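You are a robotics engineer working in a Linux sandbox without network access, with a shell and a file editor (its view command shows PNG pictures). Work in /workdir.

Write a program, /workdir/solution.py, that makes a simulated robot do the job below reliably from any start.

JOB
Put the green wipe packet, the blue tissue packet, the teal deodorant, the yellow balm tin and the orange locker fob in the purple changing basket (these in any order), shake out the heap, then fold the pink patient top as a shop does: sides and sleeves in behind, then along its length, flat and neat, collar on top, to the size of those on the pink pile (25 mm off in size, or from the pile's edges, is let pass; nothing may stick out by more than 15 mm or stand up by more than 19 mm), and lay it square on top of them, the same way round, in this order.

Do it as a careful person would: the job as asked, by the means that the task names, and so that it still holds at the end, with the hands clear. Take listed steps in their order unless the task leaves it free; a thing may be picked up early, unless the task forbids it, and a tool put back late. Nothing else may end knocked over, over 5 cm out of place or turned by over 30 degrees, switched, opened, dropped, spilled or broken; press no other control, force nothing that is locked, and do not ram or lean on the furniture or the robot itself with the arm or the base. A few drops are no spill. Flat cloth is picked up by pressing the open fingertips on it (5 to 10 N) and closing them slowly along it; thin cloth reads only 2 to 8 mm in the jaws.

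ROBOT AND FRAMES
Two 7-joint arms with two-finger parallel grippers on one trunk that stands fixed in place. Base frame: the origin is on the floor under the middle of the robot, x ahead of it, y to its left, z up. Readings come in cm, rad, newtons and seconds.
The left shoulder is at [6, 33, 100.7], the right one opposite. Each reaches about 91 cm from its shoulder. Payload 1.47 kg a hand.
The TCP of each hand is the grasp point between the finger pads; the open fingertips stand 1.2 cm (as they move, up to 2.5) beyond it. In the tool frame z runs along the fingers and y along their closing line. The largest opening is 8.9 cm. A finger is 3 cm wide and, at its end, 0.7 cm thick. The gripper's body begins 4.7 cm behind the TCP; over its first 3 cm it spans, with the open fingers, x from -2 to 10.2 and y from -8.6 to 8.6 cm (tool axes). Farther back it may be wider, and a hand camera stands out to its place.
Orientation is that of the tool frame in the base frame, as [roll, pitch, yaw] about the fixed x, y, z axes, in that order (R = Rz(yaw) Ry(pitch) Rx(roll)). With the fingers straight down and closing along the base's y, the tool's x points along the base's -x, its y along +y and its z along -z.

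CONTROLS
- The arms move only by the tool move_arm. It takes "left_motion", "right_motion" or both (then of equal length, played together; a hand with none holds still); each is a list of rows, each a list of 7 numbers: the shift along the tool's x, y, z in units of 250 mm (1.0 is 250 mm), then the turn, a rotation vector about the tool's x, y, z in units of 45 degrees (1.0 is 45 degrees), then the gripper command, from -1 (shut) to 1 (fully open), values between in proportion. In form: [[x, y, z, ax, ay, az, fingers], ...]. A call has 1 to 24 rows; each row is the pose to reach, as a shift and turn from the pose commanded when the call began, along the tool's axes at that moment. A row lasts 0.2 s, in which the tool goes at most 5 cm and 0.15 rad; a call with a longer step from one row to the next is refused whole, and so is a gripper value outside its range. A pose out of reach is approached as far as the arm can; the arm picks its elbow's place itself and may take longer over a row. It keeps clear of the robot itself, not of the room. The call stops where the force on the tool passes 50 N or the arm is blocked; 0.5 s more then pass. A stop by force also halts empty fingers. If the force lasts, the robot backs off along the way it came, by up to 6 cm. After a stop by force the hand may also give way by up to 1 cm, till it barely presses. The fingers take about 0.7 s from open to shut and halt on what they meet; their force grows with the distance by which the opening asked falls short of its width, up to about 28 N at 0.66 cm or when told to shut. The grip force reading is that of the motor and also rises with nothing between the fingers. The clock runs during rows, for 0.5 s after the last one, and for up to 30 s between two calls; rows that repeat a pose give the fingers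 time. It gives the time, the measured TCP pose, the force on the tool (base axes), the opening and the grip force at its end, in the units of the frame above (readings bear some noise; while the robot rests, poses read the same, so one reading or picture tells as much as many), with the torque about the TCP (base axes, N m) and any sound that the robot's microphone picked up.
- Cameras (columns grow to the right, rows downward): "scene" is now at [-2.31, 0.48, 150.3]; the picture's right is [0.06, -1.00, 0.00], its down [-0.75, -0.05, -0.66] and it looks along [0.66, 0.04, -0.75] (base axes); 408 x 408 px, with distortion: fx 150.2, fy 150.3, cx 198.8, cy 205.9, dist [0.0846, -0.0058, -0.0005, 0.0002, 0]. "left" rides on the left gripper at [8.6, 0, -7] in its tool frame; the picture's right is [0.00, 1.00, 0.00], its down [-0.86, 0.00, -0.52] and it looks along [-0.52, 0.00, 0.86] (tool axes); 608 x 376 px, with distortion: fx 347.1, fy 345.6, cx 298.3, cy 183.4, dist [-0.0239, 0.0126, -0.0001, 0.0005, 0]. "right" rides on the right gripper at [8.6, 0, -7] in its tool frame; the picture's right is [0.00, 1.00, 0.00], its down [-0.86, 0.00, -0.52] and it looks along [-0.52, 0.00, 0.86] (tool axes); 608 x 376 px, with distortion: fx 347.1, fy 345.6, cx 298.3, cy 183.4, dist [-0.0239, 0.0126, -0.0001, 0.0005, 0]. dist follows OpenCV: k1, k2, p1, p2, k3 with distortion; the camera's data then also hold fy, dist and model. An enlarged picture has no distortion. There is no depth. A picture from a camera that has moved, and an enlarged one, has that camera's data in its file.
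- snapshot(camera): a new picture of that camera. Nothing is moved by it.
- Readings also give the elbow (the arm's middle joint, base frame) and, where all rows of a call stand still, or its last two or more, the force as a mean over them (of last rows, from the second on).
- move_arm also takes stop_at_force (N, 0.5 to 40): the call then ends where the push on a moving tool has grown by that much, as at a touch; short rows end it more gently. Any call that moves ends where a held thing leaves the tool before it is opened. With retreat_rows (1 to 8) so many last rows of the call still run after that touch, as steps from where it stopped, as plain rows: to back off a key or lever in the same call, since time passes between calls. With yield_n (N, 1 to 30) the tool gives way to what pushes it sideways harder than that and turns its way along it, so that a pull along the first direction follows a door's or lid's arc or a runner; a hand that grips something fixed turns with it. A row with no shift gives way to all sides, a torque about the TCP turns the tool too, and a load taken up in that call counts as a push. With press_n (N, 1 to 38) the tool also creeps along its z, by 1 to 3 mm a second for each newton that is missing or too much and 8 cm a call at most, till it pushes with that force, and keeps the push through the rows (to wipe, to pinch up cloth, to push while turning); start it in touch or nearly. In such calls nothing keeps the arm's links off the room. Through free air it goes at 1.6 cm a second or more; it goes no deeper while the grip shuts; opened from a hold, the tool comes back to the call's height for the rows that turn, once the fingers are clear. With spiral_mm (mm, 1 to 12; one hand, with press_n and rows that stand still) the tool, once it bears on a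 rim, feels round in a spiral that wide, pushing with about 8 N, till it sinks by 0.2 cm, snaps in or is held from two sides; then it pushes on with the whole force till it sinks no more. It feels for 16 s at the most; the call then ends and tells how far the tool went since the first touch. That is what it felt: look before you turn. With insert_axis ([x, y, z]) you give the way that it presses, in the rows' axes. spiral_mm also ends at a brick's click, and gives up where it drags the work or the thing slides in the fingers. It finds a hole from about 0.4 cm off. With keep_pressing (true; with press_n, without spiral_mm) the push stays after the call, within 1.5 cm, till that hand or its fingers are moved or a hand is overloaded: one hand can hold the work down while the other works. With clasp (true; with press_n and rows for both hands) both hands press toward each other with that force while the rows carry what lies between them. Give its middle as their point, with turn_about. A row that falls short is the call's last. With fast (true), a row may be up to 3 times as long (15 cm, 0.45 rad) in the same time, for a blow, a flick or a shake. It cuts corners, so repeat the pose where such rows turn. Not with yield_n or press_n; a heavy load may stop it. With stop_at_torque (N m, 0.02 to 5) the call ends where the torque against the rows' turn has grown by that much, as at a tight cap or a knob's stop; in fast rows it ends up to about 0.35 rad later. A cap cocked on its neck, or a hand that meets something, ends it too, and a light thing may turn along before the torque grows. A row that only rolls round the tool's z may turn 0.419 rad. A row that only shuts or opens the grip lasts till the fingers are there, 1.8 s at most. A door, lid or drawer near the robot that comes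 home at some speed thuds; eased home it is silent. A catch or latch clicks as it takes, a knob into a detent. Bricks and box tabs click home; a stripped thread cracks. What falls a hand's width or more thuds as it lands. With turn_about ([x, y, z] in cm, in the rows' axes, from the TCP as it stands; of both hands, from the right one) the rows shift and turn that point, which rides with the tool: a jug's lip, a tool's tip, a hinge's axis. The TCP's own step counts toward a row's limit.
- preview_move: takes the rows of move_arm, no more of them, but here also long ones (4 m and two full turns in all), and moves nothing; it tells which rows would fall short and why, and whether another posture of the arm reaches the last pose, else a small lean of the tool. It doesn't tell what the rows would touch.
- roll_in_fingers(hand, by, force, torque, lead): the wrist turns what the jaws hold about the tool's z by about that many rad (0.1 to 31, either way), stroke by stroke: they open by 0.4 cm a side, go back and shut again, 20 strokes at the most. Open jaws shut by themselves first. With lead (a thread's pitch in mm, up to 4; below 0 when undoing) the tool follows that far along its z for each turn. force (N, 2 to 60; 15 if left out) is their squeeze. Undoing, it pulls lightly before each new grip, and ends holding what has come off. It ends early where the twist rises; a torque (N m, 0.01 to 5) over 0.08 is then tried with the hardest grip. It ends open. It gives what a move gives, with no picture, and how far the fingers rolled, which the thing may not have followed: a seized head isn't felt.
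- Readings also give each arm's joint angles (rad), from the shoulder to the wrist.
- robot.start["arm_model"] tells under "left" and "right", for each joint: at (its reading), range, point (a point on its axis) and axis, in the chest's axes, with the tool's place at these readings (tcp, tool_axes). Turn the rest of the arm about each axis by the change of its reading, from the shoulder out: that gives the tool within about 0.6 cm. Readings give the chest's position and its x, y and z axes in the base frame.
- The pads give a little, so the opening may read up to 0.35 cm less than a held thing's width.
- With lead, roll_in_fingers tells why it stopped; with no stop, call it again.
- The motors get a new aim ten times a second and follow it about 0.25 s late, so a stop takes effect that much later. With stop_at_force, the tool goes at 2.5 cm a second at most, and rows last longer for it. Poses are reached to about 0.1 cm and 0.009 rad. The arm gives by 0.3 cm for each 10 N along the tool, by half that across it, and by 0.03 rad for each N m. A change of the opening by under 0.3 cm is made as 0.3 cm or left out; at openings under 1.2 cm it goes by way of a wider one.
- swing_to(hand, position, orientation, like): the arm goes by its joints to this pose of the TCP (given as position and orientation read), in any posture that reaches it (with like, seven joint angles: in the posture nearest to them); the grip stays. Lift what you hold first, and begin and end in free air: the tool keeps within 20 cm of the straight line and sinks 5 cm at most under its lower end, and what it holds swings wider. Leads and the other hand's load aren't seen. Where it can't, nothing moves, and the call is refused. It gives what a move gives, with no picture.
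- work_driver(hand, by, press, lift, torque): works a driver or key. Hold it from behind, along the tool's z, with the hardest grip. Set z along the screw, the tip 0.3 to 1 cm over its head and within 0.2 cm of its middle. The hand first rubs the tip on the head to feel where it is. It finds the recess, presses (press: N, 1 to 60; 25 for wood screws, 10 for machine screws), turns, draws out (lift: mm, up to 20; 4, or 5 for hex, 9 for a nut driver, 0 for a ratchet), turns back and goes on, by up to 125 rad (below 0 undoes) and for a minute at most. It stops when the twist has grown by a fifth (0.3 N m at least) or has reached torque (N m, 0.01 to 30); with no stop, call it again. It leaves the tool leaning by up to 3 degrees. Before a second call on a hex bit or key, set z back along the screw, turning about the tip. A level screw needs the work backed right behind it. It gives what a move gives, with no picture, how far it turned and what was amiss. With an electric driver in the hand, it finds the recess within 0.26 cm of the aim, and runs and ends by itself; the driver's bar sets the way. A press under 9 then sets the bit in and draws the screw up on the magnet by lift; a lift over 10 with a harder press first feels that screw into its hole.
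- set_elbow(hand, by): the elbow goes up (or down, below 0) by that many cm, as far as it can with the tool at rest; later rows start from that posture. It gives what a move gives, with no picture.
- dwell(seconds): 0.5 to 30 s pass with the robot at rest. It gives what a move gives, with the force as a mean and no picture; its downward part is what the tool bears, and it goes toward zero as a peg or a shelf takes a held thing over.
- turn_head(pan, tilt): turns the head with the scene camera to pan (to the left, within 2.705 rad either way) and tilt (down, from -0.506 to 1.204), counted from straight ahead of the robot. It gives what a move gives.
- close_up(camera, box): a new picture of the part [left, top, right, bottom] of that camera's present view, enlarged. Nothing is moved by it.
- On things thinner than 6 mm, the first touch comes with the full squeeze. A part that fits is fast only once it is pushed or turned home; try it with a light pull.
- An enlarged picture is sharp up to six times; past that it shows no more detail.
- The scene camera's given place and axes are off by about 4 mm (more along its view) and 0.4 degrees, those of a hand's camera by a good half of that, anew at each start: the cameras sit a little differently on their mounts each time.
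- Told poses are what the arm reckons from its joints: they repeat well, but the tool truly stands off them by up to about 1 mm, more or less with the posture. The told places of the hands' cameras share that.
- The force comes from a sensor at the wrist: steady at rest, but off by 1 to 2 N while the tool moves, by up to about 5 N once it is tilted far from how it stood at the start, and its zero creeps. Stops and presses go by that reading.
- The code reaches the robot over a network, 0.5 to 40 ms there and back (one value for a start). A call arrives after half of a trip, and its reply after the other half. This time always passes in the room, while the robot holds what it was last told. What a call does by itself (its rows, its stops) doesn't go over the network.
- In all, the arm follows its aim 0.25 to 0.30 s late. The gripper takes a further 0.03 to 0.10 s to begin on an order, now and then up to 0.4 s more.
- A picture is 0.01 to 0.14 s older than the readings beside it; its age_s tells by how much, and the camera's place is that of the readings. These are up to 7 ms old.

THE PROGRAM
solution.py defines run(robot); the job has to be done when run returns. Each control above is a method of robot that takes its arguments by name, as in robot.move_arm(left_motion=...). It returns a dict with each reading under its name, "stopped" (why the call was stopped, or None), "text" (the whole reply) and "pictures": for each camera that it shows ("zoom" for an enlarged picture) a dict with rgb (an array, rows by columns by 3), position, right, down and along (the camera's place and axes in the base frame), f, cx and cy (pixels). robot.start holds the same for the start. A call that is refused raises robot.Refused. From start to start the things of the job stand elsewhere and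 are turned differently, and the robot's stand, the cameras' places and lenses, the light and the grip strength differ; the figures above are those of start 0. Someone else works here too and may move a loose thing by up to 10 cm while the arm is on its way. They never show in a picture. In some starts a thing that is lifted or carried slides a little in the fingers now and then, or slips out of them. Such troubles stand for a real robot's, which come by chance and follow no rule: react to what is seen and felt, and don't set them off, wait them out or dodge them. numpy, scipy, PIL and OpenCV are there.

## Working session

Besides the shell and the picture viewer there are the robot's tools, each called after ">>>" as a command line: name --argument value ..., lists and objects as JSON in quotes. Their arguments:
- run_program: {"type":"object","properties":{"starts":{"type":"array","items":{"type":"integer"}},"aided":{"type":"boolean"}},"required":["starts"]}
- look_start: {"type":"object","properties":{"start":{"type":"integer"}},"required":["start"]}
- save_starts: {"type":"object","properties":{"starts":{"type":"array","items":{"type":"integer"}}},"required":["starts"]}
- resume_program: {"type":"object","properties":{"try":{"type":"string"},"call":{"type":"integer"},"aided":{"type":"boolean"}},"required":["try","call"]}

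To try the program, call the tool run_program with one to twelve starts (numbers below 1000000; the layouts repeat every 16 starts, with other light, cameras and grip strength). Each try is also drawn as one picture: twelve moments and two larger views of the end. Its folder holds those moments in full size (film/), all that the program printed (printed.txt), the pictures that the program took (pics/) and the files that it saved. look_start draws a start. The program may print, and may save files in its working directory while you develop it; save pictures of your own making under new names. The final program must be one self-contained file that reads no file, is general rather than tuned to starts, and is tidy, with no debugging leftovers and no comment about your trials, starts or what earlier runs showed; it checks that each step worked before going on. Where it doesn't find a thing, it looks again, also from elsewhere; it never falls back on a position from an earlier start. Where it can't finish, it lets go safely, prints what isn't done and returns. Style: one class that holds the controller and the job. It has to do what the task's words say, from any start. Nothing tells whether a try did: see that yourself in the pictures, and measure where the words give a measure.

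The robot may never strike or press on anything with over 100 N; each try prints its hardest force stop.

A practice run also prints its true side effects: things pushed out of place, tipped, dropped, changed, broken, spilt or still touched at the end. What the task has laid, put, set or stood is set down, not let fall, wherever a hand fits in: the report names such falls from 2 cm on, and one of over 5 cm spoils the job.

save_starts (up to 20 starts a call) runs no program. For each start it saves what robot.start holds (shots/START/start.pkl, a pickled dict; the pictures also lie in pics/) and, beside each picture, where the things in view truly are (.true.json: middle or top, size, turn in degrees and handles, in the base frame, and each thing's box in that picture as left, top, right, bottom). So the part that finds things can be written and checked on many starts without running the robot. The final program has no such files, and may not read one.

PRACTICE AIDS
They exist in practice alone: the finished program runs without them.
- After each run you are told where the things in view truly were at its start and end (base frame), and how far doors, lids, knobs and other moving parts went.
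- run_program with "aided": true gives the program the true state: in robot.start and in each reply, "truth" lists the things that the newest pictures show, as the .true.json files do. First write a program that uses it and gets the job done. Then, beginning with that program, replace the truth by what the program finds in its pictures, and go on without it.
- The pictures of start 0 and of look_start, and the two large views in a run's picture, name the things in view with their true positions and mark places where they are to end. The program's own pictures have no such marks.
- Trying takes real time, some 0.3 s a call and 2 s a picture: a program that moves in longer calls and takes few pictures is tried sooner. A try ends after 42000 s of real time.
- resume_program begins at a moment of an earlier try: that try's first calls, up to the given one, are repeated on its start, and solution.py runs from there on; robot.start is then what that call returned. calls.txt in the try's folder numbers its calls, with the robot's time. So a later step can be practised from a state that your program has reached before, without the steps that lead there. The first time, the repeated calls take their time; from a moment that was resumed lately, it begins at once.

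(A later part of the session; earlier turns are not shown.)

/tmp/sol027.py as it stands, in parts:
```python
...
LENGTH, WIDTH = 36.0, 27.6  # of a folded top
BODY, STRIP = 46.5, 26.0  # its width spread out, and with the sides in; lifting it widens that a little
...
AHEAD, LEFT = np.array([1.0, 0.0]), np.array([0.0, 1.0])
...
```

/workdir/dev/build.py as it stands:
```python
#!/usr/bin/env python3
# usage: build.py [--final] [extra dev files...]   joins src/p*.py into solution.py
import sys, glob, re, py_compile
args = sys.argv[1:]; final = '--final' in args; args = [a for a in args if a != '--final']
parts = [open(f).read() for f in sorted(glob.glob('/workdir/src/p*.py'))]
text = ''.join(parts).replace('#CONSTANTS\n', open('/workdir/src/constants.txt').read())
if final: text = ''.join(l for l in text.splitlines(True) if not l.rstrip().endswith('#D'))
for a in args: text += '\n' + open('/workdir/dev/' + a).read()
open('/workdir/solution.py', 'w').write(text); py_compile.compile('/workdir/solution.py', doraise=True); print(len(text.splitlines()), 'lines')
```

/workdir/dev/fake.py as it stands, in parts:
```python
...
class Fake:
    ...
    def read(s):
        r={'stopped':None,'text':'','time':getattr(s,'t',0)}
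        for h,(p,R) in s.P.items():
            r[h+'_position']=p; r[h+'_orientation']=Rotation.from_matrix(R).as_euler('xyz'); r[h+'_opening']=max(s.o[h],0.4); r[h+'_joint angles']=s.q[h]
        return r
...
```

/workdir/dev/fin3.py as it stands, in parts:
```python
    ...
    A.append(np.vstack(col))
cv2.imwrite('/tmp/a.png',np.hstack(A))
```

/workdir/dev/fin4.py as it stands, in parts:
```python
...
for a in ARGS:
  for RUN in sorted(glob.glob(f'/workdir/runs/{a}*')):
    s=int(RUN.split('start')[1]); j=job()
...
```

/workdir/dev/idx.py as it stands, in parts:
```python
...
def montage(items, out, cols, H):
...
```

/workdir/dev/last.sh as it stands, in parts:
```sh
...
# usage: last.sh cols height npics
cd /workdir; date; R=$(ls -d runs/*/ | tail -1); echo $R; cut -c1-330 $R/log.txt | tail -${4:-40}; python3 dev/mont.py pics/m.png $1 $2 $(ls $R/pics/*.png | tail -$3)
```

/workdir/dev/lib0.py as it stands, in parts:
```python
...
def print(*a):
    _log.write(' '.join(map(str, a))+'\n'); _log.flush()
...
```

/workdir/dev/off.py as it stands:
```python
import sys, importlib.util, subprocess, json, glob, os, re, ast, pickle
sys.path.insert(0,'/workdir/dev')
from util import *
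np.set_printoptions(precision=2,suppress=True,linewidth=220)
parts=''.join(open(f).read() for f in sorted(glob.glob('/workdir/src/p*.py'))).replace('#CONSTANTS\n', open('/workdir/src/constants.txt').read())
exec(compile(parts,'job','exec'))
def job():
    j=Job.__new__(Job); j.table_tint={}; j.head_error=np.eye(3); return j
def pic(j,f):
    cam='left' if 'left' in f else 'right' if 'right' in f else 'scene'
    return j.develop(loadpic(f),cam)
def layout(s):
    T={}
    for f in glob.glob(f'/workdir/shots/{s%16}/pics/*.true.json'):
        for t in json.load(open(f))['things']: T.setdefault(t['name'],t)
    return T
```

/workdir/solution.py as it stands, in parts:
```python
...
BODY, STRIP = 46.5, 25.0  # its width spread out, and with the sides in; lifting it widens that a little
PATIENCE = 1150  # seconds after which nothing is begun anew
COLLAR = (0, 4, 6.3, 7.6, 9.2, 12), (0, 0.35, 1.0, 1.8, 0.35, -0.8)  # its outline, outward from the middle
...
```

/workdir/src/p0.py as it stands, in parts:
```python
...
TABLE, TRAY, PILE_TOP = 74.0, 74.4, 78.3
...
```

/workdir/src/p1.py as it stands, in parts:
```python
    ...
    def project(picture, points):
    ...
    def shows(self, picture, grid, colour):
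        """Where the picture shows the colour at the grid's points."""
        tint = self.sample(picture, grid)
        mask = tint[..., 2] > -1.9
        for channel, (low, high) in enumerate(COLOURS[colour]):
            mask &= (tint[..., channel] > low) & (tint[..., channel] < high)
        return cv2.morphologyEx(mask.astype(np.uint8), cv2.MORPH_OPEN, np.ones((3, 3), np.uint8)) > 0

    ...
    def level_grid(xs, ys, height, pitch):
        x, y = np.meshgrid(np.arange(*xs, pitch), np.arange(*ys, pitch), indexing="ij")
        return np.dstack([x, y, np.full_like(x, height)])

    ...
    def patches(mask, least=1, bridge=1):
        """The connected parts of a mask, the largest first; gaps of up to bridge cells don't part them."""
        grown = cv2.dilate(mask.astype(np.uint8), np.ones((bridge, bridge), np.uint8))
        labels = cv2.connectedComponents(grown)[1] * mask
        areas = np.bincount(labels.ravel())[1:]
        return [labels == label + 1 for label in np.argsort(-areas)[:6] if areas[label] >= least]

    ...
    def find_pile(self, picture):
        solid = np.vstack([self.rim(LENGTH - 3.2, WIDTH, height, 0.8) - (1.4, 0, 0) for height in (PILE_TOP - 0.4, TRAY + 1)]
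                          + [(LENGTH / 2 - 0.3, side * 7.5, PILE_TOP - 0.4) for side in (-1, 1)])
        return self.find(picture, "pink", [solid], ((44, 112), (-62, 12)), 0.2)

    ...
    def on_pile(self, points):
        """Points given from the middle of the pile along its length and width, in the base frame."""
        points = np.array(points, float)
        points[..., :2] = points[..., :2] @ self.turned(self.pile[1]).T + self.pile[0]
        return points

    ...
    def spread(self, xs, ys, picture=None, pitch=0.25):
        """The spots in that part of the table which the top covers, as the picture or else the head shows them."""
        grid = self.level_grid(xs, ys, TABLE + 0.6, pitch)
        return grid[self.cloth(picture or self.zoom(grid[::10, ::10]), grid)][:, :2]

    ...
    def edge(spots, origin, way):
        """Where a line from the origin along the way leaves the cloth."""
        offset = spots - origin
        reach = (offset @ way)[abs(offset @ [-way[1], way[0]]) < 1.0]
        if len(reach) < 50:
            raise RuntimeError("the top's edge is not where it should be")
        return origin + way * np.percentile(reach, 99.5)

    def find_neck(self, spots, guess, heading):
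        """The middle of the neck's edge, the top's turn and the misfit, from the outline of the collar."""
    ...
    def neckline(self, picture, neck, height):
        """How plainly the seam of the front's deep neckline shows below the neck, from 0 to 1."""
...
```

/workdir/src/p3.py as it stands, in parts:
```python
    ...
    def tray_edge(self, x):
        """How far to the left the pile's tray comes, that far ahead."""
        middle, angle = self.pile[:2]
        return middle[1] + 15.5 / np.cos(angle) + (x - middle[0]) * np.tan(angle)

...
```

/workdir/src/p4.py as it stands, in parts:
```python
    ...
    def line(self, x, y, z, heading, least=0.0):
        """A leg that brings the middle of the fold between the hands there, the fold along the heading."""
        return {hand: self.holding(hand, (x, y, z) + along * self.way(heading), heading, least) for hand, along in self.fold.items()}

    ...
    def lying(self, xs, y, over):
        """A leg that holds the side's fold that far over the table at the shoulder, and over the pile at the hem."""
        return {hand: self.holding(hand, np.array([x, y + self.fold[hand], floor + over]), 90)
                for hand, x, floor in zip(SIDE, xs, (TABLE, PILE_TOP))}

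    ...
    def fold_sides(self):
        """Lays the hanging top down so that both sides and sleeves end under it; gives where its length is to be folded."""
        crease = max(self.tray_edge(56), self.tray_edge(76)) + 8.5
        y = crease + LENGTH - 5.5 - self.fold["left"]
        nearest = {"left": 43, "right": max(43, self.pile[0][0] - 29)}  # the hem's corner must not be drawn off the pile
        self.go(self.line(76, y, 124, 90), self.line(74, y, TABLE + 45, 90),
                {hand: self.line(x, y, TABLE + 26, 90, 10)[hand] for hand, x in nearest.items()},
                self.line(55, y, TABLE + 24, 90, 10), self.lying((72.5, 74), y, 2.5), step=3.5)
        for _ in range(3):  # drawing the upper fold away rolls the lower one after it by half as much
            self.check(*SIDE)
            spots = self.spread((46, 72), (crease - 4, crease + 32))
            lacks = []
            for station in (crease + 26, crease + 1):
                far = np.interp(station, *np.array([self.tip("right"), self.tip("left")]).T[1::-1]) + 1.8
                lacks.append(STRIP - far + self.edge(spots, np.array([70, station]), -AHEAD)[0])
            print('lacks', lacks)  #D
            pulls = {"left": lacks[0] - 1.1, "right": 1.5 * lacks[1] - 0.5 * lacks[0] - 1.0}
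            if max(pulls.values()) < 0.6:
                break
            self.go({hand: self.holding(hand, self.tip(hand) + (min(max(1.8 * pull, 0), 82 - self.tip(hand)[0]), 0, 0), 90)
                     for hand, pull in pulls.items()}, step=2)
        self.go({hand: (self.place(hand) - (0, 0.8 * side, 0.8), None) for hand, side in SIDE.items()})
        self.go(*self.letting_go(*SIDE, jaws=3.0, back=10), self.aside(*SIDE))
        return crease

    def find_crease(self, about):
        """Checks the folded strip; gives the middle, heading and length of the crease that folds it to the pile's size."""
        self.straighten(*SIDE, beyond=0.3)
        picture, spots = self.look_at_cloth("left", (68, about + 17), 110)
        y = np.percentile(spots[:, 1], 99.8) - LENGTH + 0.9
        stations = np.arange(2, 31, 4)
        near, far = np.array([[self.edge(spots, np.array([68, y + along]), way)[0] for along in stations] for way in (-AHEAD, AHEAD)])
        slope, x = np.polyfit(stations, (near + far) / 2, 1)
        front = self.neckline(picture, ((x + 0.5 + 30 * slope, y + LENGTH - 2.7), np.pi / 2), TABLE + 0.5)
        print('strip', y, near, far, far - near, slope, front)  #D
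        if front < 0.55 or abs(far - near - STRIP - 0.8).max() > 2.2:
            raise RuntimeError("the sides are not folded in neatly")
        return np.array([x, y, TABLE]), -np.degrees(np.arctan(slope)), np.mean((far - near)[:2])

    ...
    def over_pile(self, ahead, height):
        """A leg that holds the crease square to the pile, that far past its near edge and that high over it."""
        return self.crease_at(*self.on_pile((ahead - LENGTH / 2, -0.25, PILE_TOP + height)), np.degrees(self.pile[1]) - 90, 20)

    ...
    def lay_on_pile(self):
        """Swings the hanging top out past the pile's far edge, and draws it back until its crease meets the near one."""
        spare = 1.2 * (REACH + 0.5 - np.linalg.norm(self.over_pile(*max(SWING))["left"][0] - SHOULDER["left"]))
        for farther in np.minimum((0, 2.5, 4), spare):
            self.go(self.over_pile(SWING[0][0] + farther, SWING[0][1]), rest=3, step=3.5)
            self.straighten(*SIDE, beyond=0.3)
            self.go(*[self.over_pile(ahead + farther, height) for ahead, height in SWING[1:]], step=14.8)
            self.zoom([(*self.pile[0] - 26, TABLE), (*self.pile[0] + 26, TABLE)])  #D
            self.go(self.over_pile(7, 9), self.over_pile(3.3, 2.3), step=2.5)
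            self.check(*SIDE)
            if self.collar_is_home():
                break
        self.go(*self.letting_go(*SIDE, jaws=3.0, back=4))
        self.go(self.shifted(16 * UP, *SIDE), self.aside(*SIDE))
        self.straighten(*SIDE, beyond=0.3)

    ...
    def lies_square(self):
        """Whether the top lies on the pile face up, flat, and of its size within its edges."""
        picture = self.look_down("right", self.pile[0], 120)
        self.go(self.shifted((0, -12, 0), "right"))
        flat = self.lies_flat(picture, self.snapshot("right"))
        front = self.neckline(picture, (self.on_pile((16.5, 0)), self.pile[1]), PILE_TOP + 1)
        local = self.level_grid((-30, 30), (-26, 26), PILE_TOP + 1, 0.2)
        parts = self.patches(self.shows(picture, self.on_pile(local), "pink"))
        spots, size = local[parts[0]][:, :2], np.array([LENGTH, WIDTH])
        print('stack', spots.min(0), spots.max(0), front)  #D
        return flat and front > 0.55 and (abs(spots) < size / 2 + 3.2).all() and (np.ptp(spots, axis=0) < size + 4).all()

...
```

```bash
cd /workdir/dev && cat > fin5.py <<'EOF'
# strip (before the crease) against the end result
import sys; ARGS=sys.argv[1:]
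from off import *
num=lambda f:int(os.path.basename(f).split('_')[0]); A=[]
for a in ARGS:
  for RUN in sorted(glob.glob(f'/workdir/runs/{a}*')):
    s=int(RUN.split('start')[1]); j=job()
    F=sorted(glob.glob(RUN+'/pics/*.png'),key=num); R=[f for f in F if 'right' in f and num(f)]; Lf=[f for f in F if 'left' in f and num(f)]
    j.pile=j.find_pile(pic(j,R[0])); pic(j,Lf[0]); p=pic(j,Lf[-1])
    about=max(j.tray_edge(56),j.tray_edge(76))+8.5
    spots=j.spread((46,90),(about-13,about+47),p,0.2); y=np.percentile(spots[:,1],99.8)-LENGTH+0.9; st=np.arange(2,31,4)
    near,far=np.array([[j.edge(spots,np.array([68,y+al]),w)[0] for al in st] for w in(-AHEAD,AHEAD)])
    neck=j.find_neck(spots,np.array([(near[-1]+far[-1])/2,y+33.3]),90)
    zooms=len([f for f in F if num(Lf[-2])<num(f)<num(Lf[-1])]); turned=num(Lf[-3])>num(R[-3])
    L=j.level_grid((-25,25),(-21,21),79.2,0.1); m=j.patches(j.shows(pic(j,R[-2]),j.on_pile(L),'pink'))[0]
    e=np.array([[L[i][m[i],1].max(),L[i][m[i],1].min()] for i in ((st-17+25)*10).astype(int)])
    n2=j.find_neck(L[m][:,:2],np.array([16.5,0]),0)
    print(s,'turned' if turned else 'up    ','looks',zooms,'strip',(far-near).round(1),'near',near[[0,-2]].round(1),'far',far[[0,-2]].round(1),'neck-near/far',(neck[0][0]-near[-2]).round(1),(far[-2]-neck[0][0]).round(1),'fit',round(neck[2],2))
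    print('                   end  ',(e[:,0]-e[:,1]).round(1),'mid',e.mean(1)[[0,3,6]].round(1),'neck-left/right',(e[-2,0]-n2[0][1]).round(1),(n2[0][1]-e[-2,1]).round(1),'neck',n2[0].round(1))
    g=j.level_grid((46,82),(y-12,y+38),74.6,1/8); im=np.ascontiguousarray(cv2.remap(cv2.imread(Lf[-1]),j.project(p,g).astype(np.float32),None,cv2.INTER_LINEAR)[::-1,::-1]); cv2.putText(im,str(s),(3,16),0,0.6,(0,255,255),2); A.append(im)
cv2.imwrite('/tmp/a.png',np.vstack([np.hstack(A[i:i+4]) for i in range(0,12,4)]))
EOF
python3 fin5.py 033
```

```text
800 up     looks 2 strip [24.2 24.2 24.6 25.  25.  25.4 25.  24.8] near [51.8 51.4] far [76.  76.4] neck-near/far 11.8 13.2 fit 0.15
                   end   [26.6 27.  27.8 28.1 28.  28.2 28.2 27.8] mid [ 0.  -0.  -0.4] neck-left/right 14.9 13.3 neck [16.7 -1.2]
801 up     looks 2 strip [26.6 27.4 27.6 27.4 26.8 26.8 26.5 26.1] near [50.6 50. ] far [77.2 76.5] neck-near/far 14.4 12.1 fit 0.19
                   end   [28.4 28.9 29.4 30.1 30.2 30.  29.6 27.4] mid [0.4 0.6 0.7] neck-left/right 4.0 25.6 neck [14.4 11.5]
802 up     looks 2 strip [26.4 27.4 27.4 27.4 27.6 27.4 26.  25.4] near [50.6 50.2] far [77.  76.2] neck-near/far 11.8 14.2 fit 0.15
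                   end   [28.2 28.8 29.5 30.1 30.6 30.5 29.3 28.9] mid [ 0.1 -0.7 -0.5] neck-left/right 15.0 14.3 neck [15.9 -0.9]
803 up     looks 1 strip [25.5 26.8 26.4 26.4 26.4 26.4 26.2 25.8] near [51.3 49.6] far [76.8 75.8] neck-near/far 13.8 12.4 fit 0.18
                   end   [27.1 27.3 27.5 28.2 28.6 28.5 28.4 28.1] mid [0.7 1.  0.1] neck-left/right 14.9 13.5 neck [16.3 -0.6]
804 up     looks 1 strip [25.6 25.7 26.  26.  26.2 25.7 25.2 24.8] near [49.6 49.4] far [75.2 74.6] neck-near/far 10.9 14.3 fit 0.11
                   end   [26.6 27.3 27.6 27.9 28.4 28.7 28.6 28.9] mid [-0.1 -0.2  0. ] neck-left/right 15.2 13.4 neck [16.6 -0.9]
805 up     looks 1 strip [26.6 27.  27.2 27.4 27.6 27.4 26.8 26.6] near [50.2 48.6] far [76.8 75.4] neck-near/far 13.9 12.9 fit 0.68
                   end   [28.8 28.7 28.8 29.6 30.3 30.8 31.  30.7] mid [1.2 0.8 0.7] neck-left/right 16.5 14.5 neck [18.2 -0.3]
806 up     looks 2 strip [26.8 26.8 26.8 26.8 27.  27.  26.4 25.6] near [51.  51.4] far [77.8 77.8] neck-near/far 12.9 13.5 fit 0.21
                   end   [27.9 27.9 28.3 28.9 29.4 29.5 28.8 27.5] mid [0.9 0.4 0. ] neck-left/right 15.0 13.8 neck [16.4 -0.6]
807 up     looks 3 strip [25.4 25.7 26.  26.2 26.2 26.4 25.8 25.2] near [51.2 49.4] far [76.6 75.2] neck-near/far 13.2 12.6 fit 0.24
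                   end   [27.2 27.3 27.6 28.  28.7 29.1 29.2 29.4] mid [-0.3 -0.3 -0.5] neck-left/right 15.9 13.3 neck [17.  -1.8]
808 up     looks 1 strip [25.6 25.6 25.6 25.8 26.  26.  26.  25.4] near [50.8 49.8] far [76.4 75.8] neck-near/far 12.3 13.7 fit 0.12
                   end   [27.3 27.2 27.2 27.9 28.4 29.1 29.1 29. ] mid [ 0.4 -0.  -0.4] neck-left/right 14.4 14.7 neck [16.6 -0.3]
809 turned looks 2 strip [26.  26.  25.7 26.  25.8 25.6 25.2 24.8] near [51.6 50.4] far [77.6 75.6] neck-near/far 12.2 13.0 fit 0.17
                   end   [26.5 27.  27.4 28.2 28.9 29.  28.7 27.9] mid [0.7 1.3 0.8] neck-left/right 14.7 14.0 neck [15.6  0.4]
810 up     looks 1 strip [25.  26.4 26.2 26.  26.  26.  25.3 24.8] near [51.8 50.5] far [76.8 75.8] neck-near/far 12.1 13.2 fit 0.19
                   end   [27.2 27.2 27.9 29.  29.9 30.1 30.3 28.4] mid [0.4 0.8 0.9] neck-left/right 16.9 13.4 neck [16.8 -0.9]
811 up     looks 1 strip [25.6 26.6 26.  26.2 26.2 26.1 25.8 25.2] near [51.  49.8] far [76.6 75.6] neck-near/far 13.8 12.0 fit 0.23
                   end   [26.8 26.9 27.7 28.1 28.7 29.2 29.1 29.8] mid [ 0.3 -0.4 -0.7] neck-left/right 15.9 13.2 neck [16.8 -2.1]
```

View /tmp/a.png

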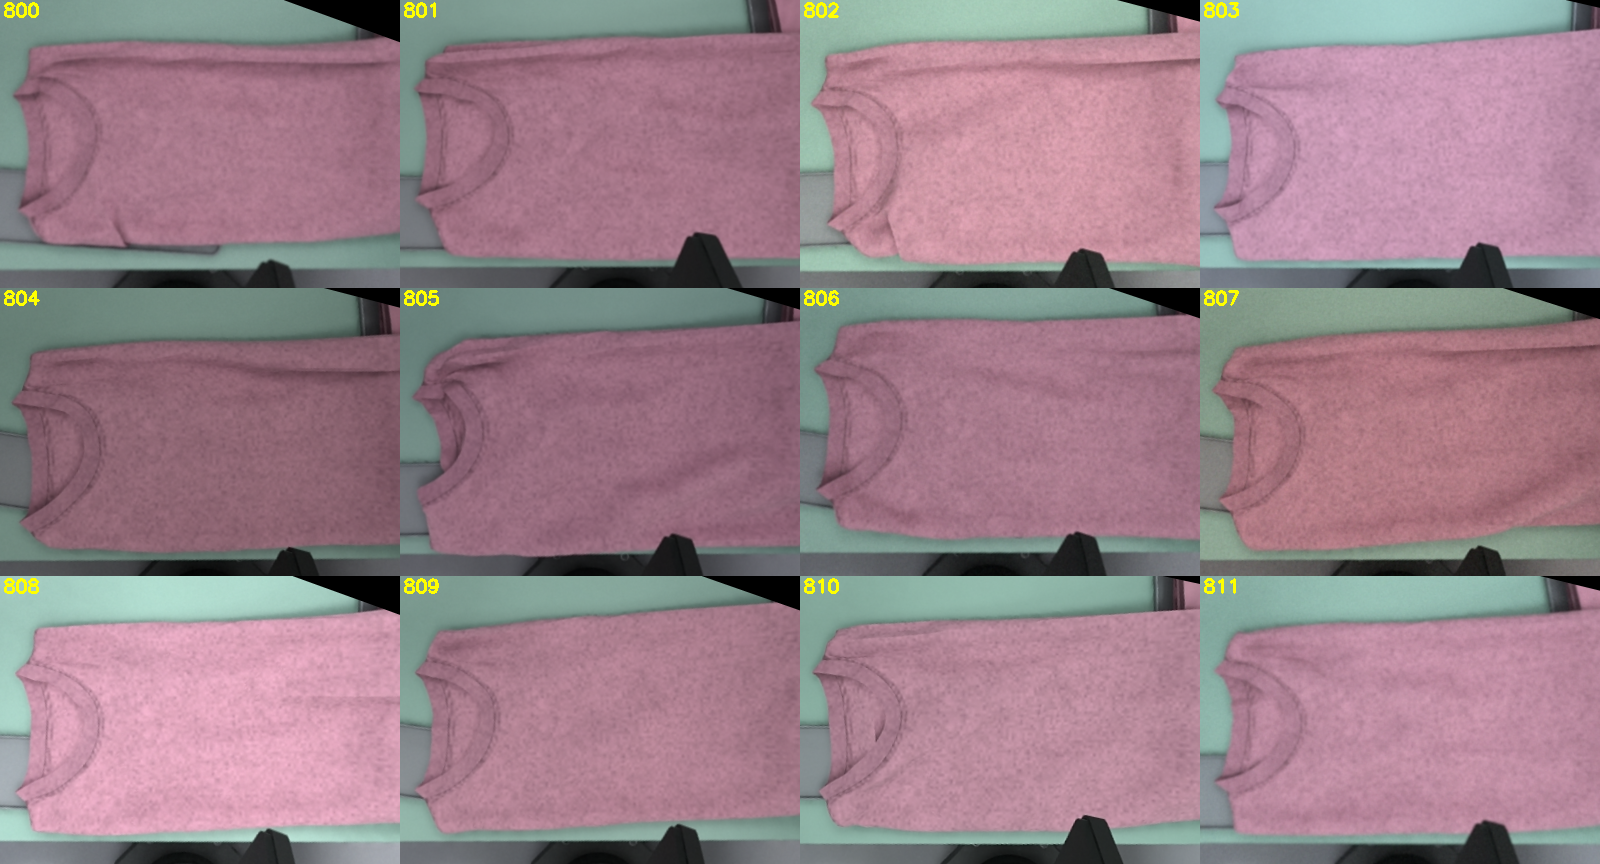

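```bash
cd /workdir && cp -r src dev/src_033 && python3 - <<'EOF'
import re
def sub(f,a,b):
    t=open(f).read(); assert t.count(a)==1,(f,a,t.count(a)); open(f,'w').write(t.replace(a,b))
p='src/p4.py'
sub(p,'nearest = {"left": 43, "right"','nearest = {"left": 44, "right"')
sub(p,'self.line(76, y, 124, 90), self.line(74, y, TABLE + 45, 90)','self.line(77, y, 124, 90), self.line(75, y, TABLE + 45, 90)')
sub(p,'self.line(55, y, TABLE + 24, 90, 10), self.lying((72.5, 74), y, 2.5)','self.line(55, y, TABLE + 24, 90, 10), self.lying((71.2, 73.5), y, 2.5)')
sub(p,'{"left": lacks[0] - 1.1, "right": 1.5 * lacks[1] - 0.5 * lacks[0] - 1.0}','{"left": lacks[0] - 2.2, "right": 1.5 * lacks[1] - 0.5 * lacks[0] - 1.7}')
sub(p,'99.8) - LENGTH + 0.9','99.8) - LENGTH + 0.5')
sub(p,'((x + 0.5 + 30 * slope, y + LENGTH - 2.7), np.pi / 2)','((x + 30 * slope, y + LENGTH - 2.3), np.pi / 2)')
sub(p,'abs(far - near - STRIP - 0.8).max() > 2.2','abs(far - near - STRIP).max() > 2.5')
sub(p,'self.over_pile(3.3, 2.3)','self.over_pile(3.1, 2.3)')
sub(p,'(abs(spots) < size / 2 + 3.2).all() and (np.ptp(spots, axis=0) < size + 4).all()','(abs(spots) < size / 2 + 2.9).all() and (np.ptp(spots, axis=0) < size + 3.5).all()')
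sub('src/constants.txt','PATIENCE = 1150','PATIENCE = 1100')
EOF
cd dev && cat > fin6.py <<'EOF'
from off import *
num=lambda f:int(os.path.basename(f).split('_')[0])
for RUN in sorted(glob.glob('/workdir/runs/033*')):
    s=int(RUN.split('start')[1]); j=job()
    F=sorted(glob.glob(RUN+'/pics/*.png'),key=num); R=[f for f in F if 'right' in f and num(f)]; Lf=[f for f in F if 'left' in f and num(f)]
    j.pile=j.find_pile(pic(j,R[0])); pic(j,Lf[0])
    for f in [Lf[-1]]+{800:[RUN+'/pics/264_left.png'],809:[RUN+'/pics/221_left.png',RUN+'/pics/443_left.png']}.get(s,[]):
        p=pic(j,f); about=max(j.tray_edge(56),j.tray_edge(76))+8.5
        spots=j.spread((46,90),(about-13,about+47),p,0.2); y=np.percentile(spots[:,1],99.8)-LENGTH+0.5; st=np.arange(2,31,4)
        near,far=np.array([[j.edge(spots,np.array([68,y+al]),w)[0] for al in st] for w in(-AHEAD,AHEAD)]); slope,x=np.polyfit(st,(near+far)/2,1)
        print(s,num(f),(far-near).round(1),np.array([j.neckline(p,((x+d+30*slope,y+LENGTH-2.3),np.pi/2),74.5) for d in(-1.5,-1,-.5,0,.5,1,1.5,2)]))
EOF
python3 fin6.py; python3 - <<'EOF'
from idx import *
R='/workdir/runs/033_start'
it=[(R+'800/pics/'+f+'.png','800 '+f) for f in '235_zoom 238_right 246_left 257_zoom 264_left'.split()]
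it+=[(R+'802/pics/'+f+'.png','802 '+f) for f in '190_zoom 194_right 206_left 221_zoom 226_left'.split()]
it+=[(R+'801/pics/'+f+'.png','801 '+f) for f in '249_zoom 252_right 260_left 290_zoom 280_left'.split()]
montage(it,'/tmp/m.png',5,280)
EOF
```

```text
800 368 [24.2 24.2 24.6 25.  25.  25.2 25.2 24.8] [0.9  0.92 0.92 0.92 0.92 0.92 0.92 0.9 ]
800 264 [25.8 26.2 26.7 27.2 27.4 27.4 28.2 27.8] [0.71 0.65 0.63 0.71 0.81 0.86 0.85 0.79]
801 280 [25.8 27.4 27.6 27.4 27.2 26.8 26.6 26.2] [0.71 0.8  0.88 0.9  0.91 0.91 0.92 0.92]
802 226 [26.6 27.4 27.4 27.4 27.6 27.4 26.3 25.4] [0.94 0.95 0.95 0.95 0.94 0.94 0.93 0.92]
803 242 [25.8 26.8 26.4 26.4 26.4 26.4 26.2 25.8] [0.76 0.85 0.91 0.9  0.91 0.9  0.9  0.83]
804 276 [25.6 25.8 25.8 26.  26.2 25.8 25.2 24.8] [0.9  0.9  0.9  0.91 0.9  0.9  0.89 0.84]
805 218 [26.8 27.  27.2 27.4 27.6 27.4 27.  26.6] [0.55 0.59 0.62 0.63 0.68 0.74 0.81 0.87]
806 231 [27.  26.8 26.7 26.8 27.  27.  26.4 25.6] [0.88 0.9  0.9  0.9  0.9  0.9  0.9  0.89]
807 256 [25.2 25.6 26.  26.  26.2 26.4 26.  25.4] [0.85 0.92 0.92 0.93 0.92 0.92 0.92 0.91]
808 218 [25.6 25.6 25.6 25.8 26.  26.  26.2 25.4] [0.89 0.91 0.91 0.92 0.92 0.91 0.9  0.88]
809 713 [26.  26.  25.8 26.  25.8 25.7 25.2 24.8] [0.75 0.84 0.91 0.92 0.93 0.92 0.92 0.9 ]
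809 221 [26.2 25.8 26.4 26.4 26.4 26.8 26.4 25.7] [0.39 0.4  0.41 0.41 0.43 0.48 0.53 0.55]
809 443 [25.4 25.6 25.6 25.6 25.8 25.8 25.6 25. ] [0.73 0.84 0.91 0.9  0.91 0.91 0.9  0.89]
810 226 [25.  26.4 26.2 26.  26.  26.  25.5 24.8] [0.85 0.9  0.91 0.91 0.91 0.91 0.9  0.9 ]
811 241 [25.6 26.6 26.  26.2 26.2 26.  25.8 25.3] [0.84 0.9  0.9  0.9  0.9  0.9  0.89 0.89]
```

View /tmp/m.png

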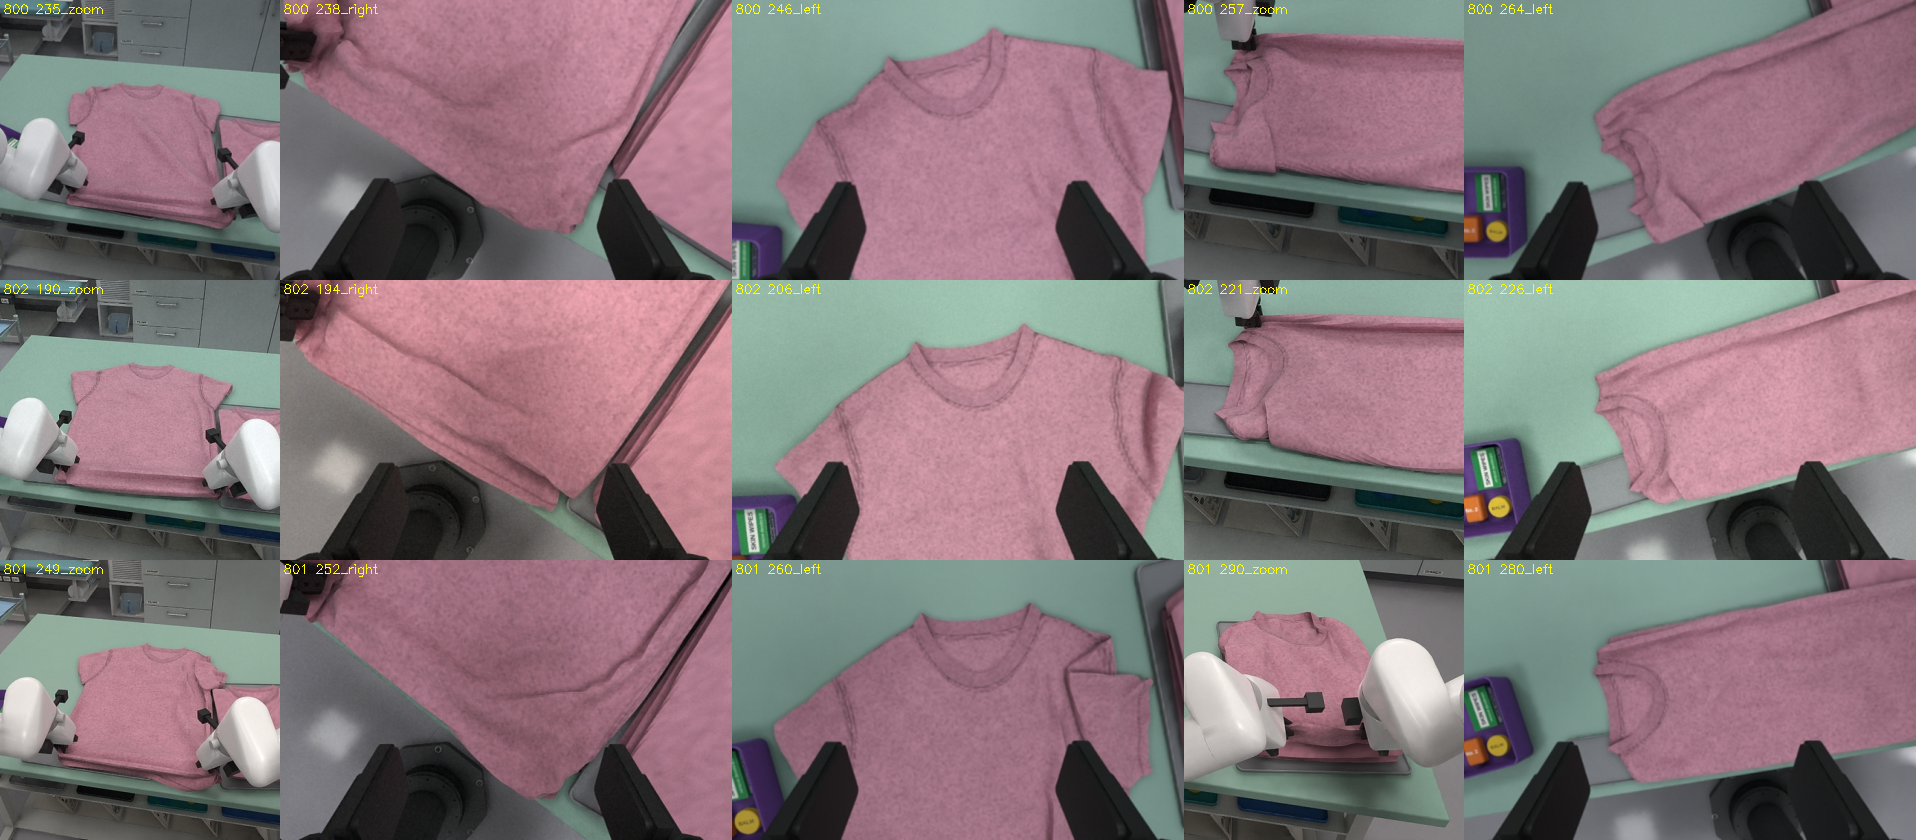

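```bash
cd /workdir && python3 dev/build.py --final && diff solution.py dev/final_033.py; cp solution.py dev/final_034.py; cd dev && timeout 100 python3 fake.py 12 2>&1 | tail -8; cd .. && cmp solution.py dev/final_034.py
```

```text
1080 lines
42c42
< PATIENCE = 1100  # seconds after which nothing is begun anew
---
> PATIENCE = 1150  # seconds after which nothing is begun anew
901,902c901,902
<         nearest = {"left": 44, "right": max(43, self.pile[0][0] - 29)}  # the hem's corner must not be drawn off the pile
<         self.go(self.line(77, y, 124, 90), self.line(75, y, TABLE + 45, 90),
---
>         nearest = {"left": 43, "right": max(43, self.pile[0][0] - 29)}  # the hem's corner must not be drawn off the pile
>         self.go(self.line(76, y, 124, 90), self.line(74, y, TABLE + 45, 90),
904c904
<                 self.line(55, y, TABLE + 24, 90, 10), self.lying((71.2, 73.5), y, 2.5), step=3.5)
---
>                 self.line(55, y, TABLE + 24, 90, 10), self.lying((72.5, 74), y, 2.5), step=3.5)
912c912
<             pulls = {"left": lacks[0] - 2.2, "right": 1.5 * lacks[1] - 0.5 * lacks[0] - 1.7}
---
>             pulls = {"left": lacks[0] - 1.1, "right": 1.5 * lacks[1] - 0.5 * lacks[0] - 1.0}
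925c925
<         y = np.percentile(spots[:, 1], 99.8) - LENGTH + 0.5
---
>         y = np.percentile(spots[:, 1], 99.8) - LENGTH + 0.9
929,930c929,930
<         front = self.neckline(picture, ((x + 30 * slope, y + LENGTH - 2.3), np.pi / 2), TABLE + 0.5)
<         if front < 0.55 or abs(far - near - STRIP).max() > 2.5:
---
>         front = self.neckline(picture, ((x + 0.5 + 30 * slope, y + LENGTH - 2.7), np.pi / 2), TABLE + 0.5)
>         if front < 0.55 or abs(far - near - STRIP - 0.8).max() > 2.2:
977c977
<             self.go(self.over_pile(7, 9), self.over_pile(3.1, 2.3), step=2.5)
---
>             self.go(self.over_pile(7, 9), self.over_pile(3.3, 2.3), step=2.5)
1024c1024
<         return flat and front > 0.55 and (abs(spots) < size / 2 + 2.9).all() and (np.ptp(spots, axis=0) < size + 3.5).all()
---
>         return flat and front > 0.55 and (abs(spots) < size / 2 + 3.2).all() and (np.ptp(spots, axis=0) < size + 4).all()
12 (73.8, -28.8, -10) True
fast ['lay_out', 'lay_out'] 13
fast ['lay_on_pile', 'fold_top'] 7
fast ['lay_on_pile', 'fold_top'] 7
fast ['lay_on_pile', 'fold_top'] 7
time 246
```

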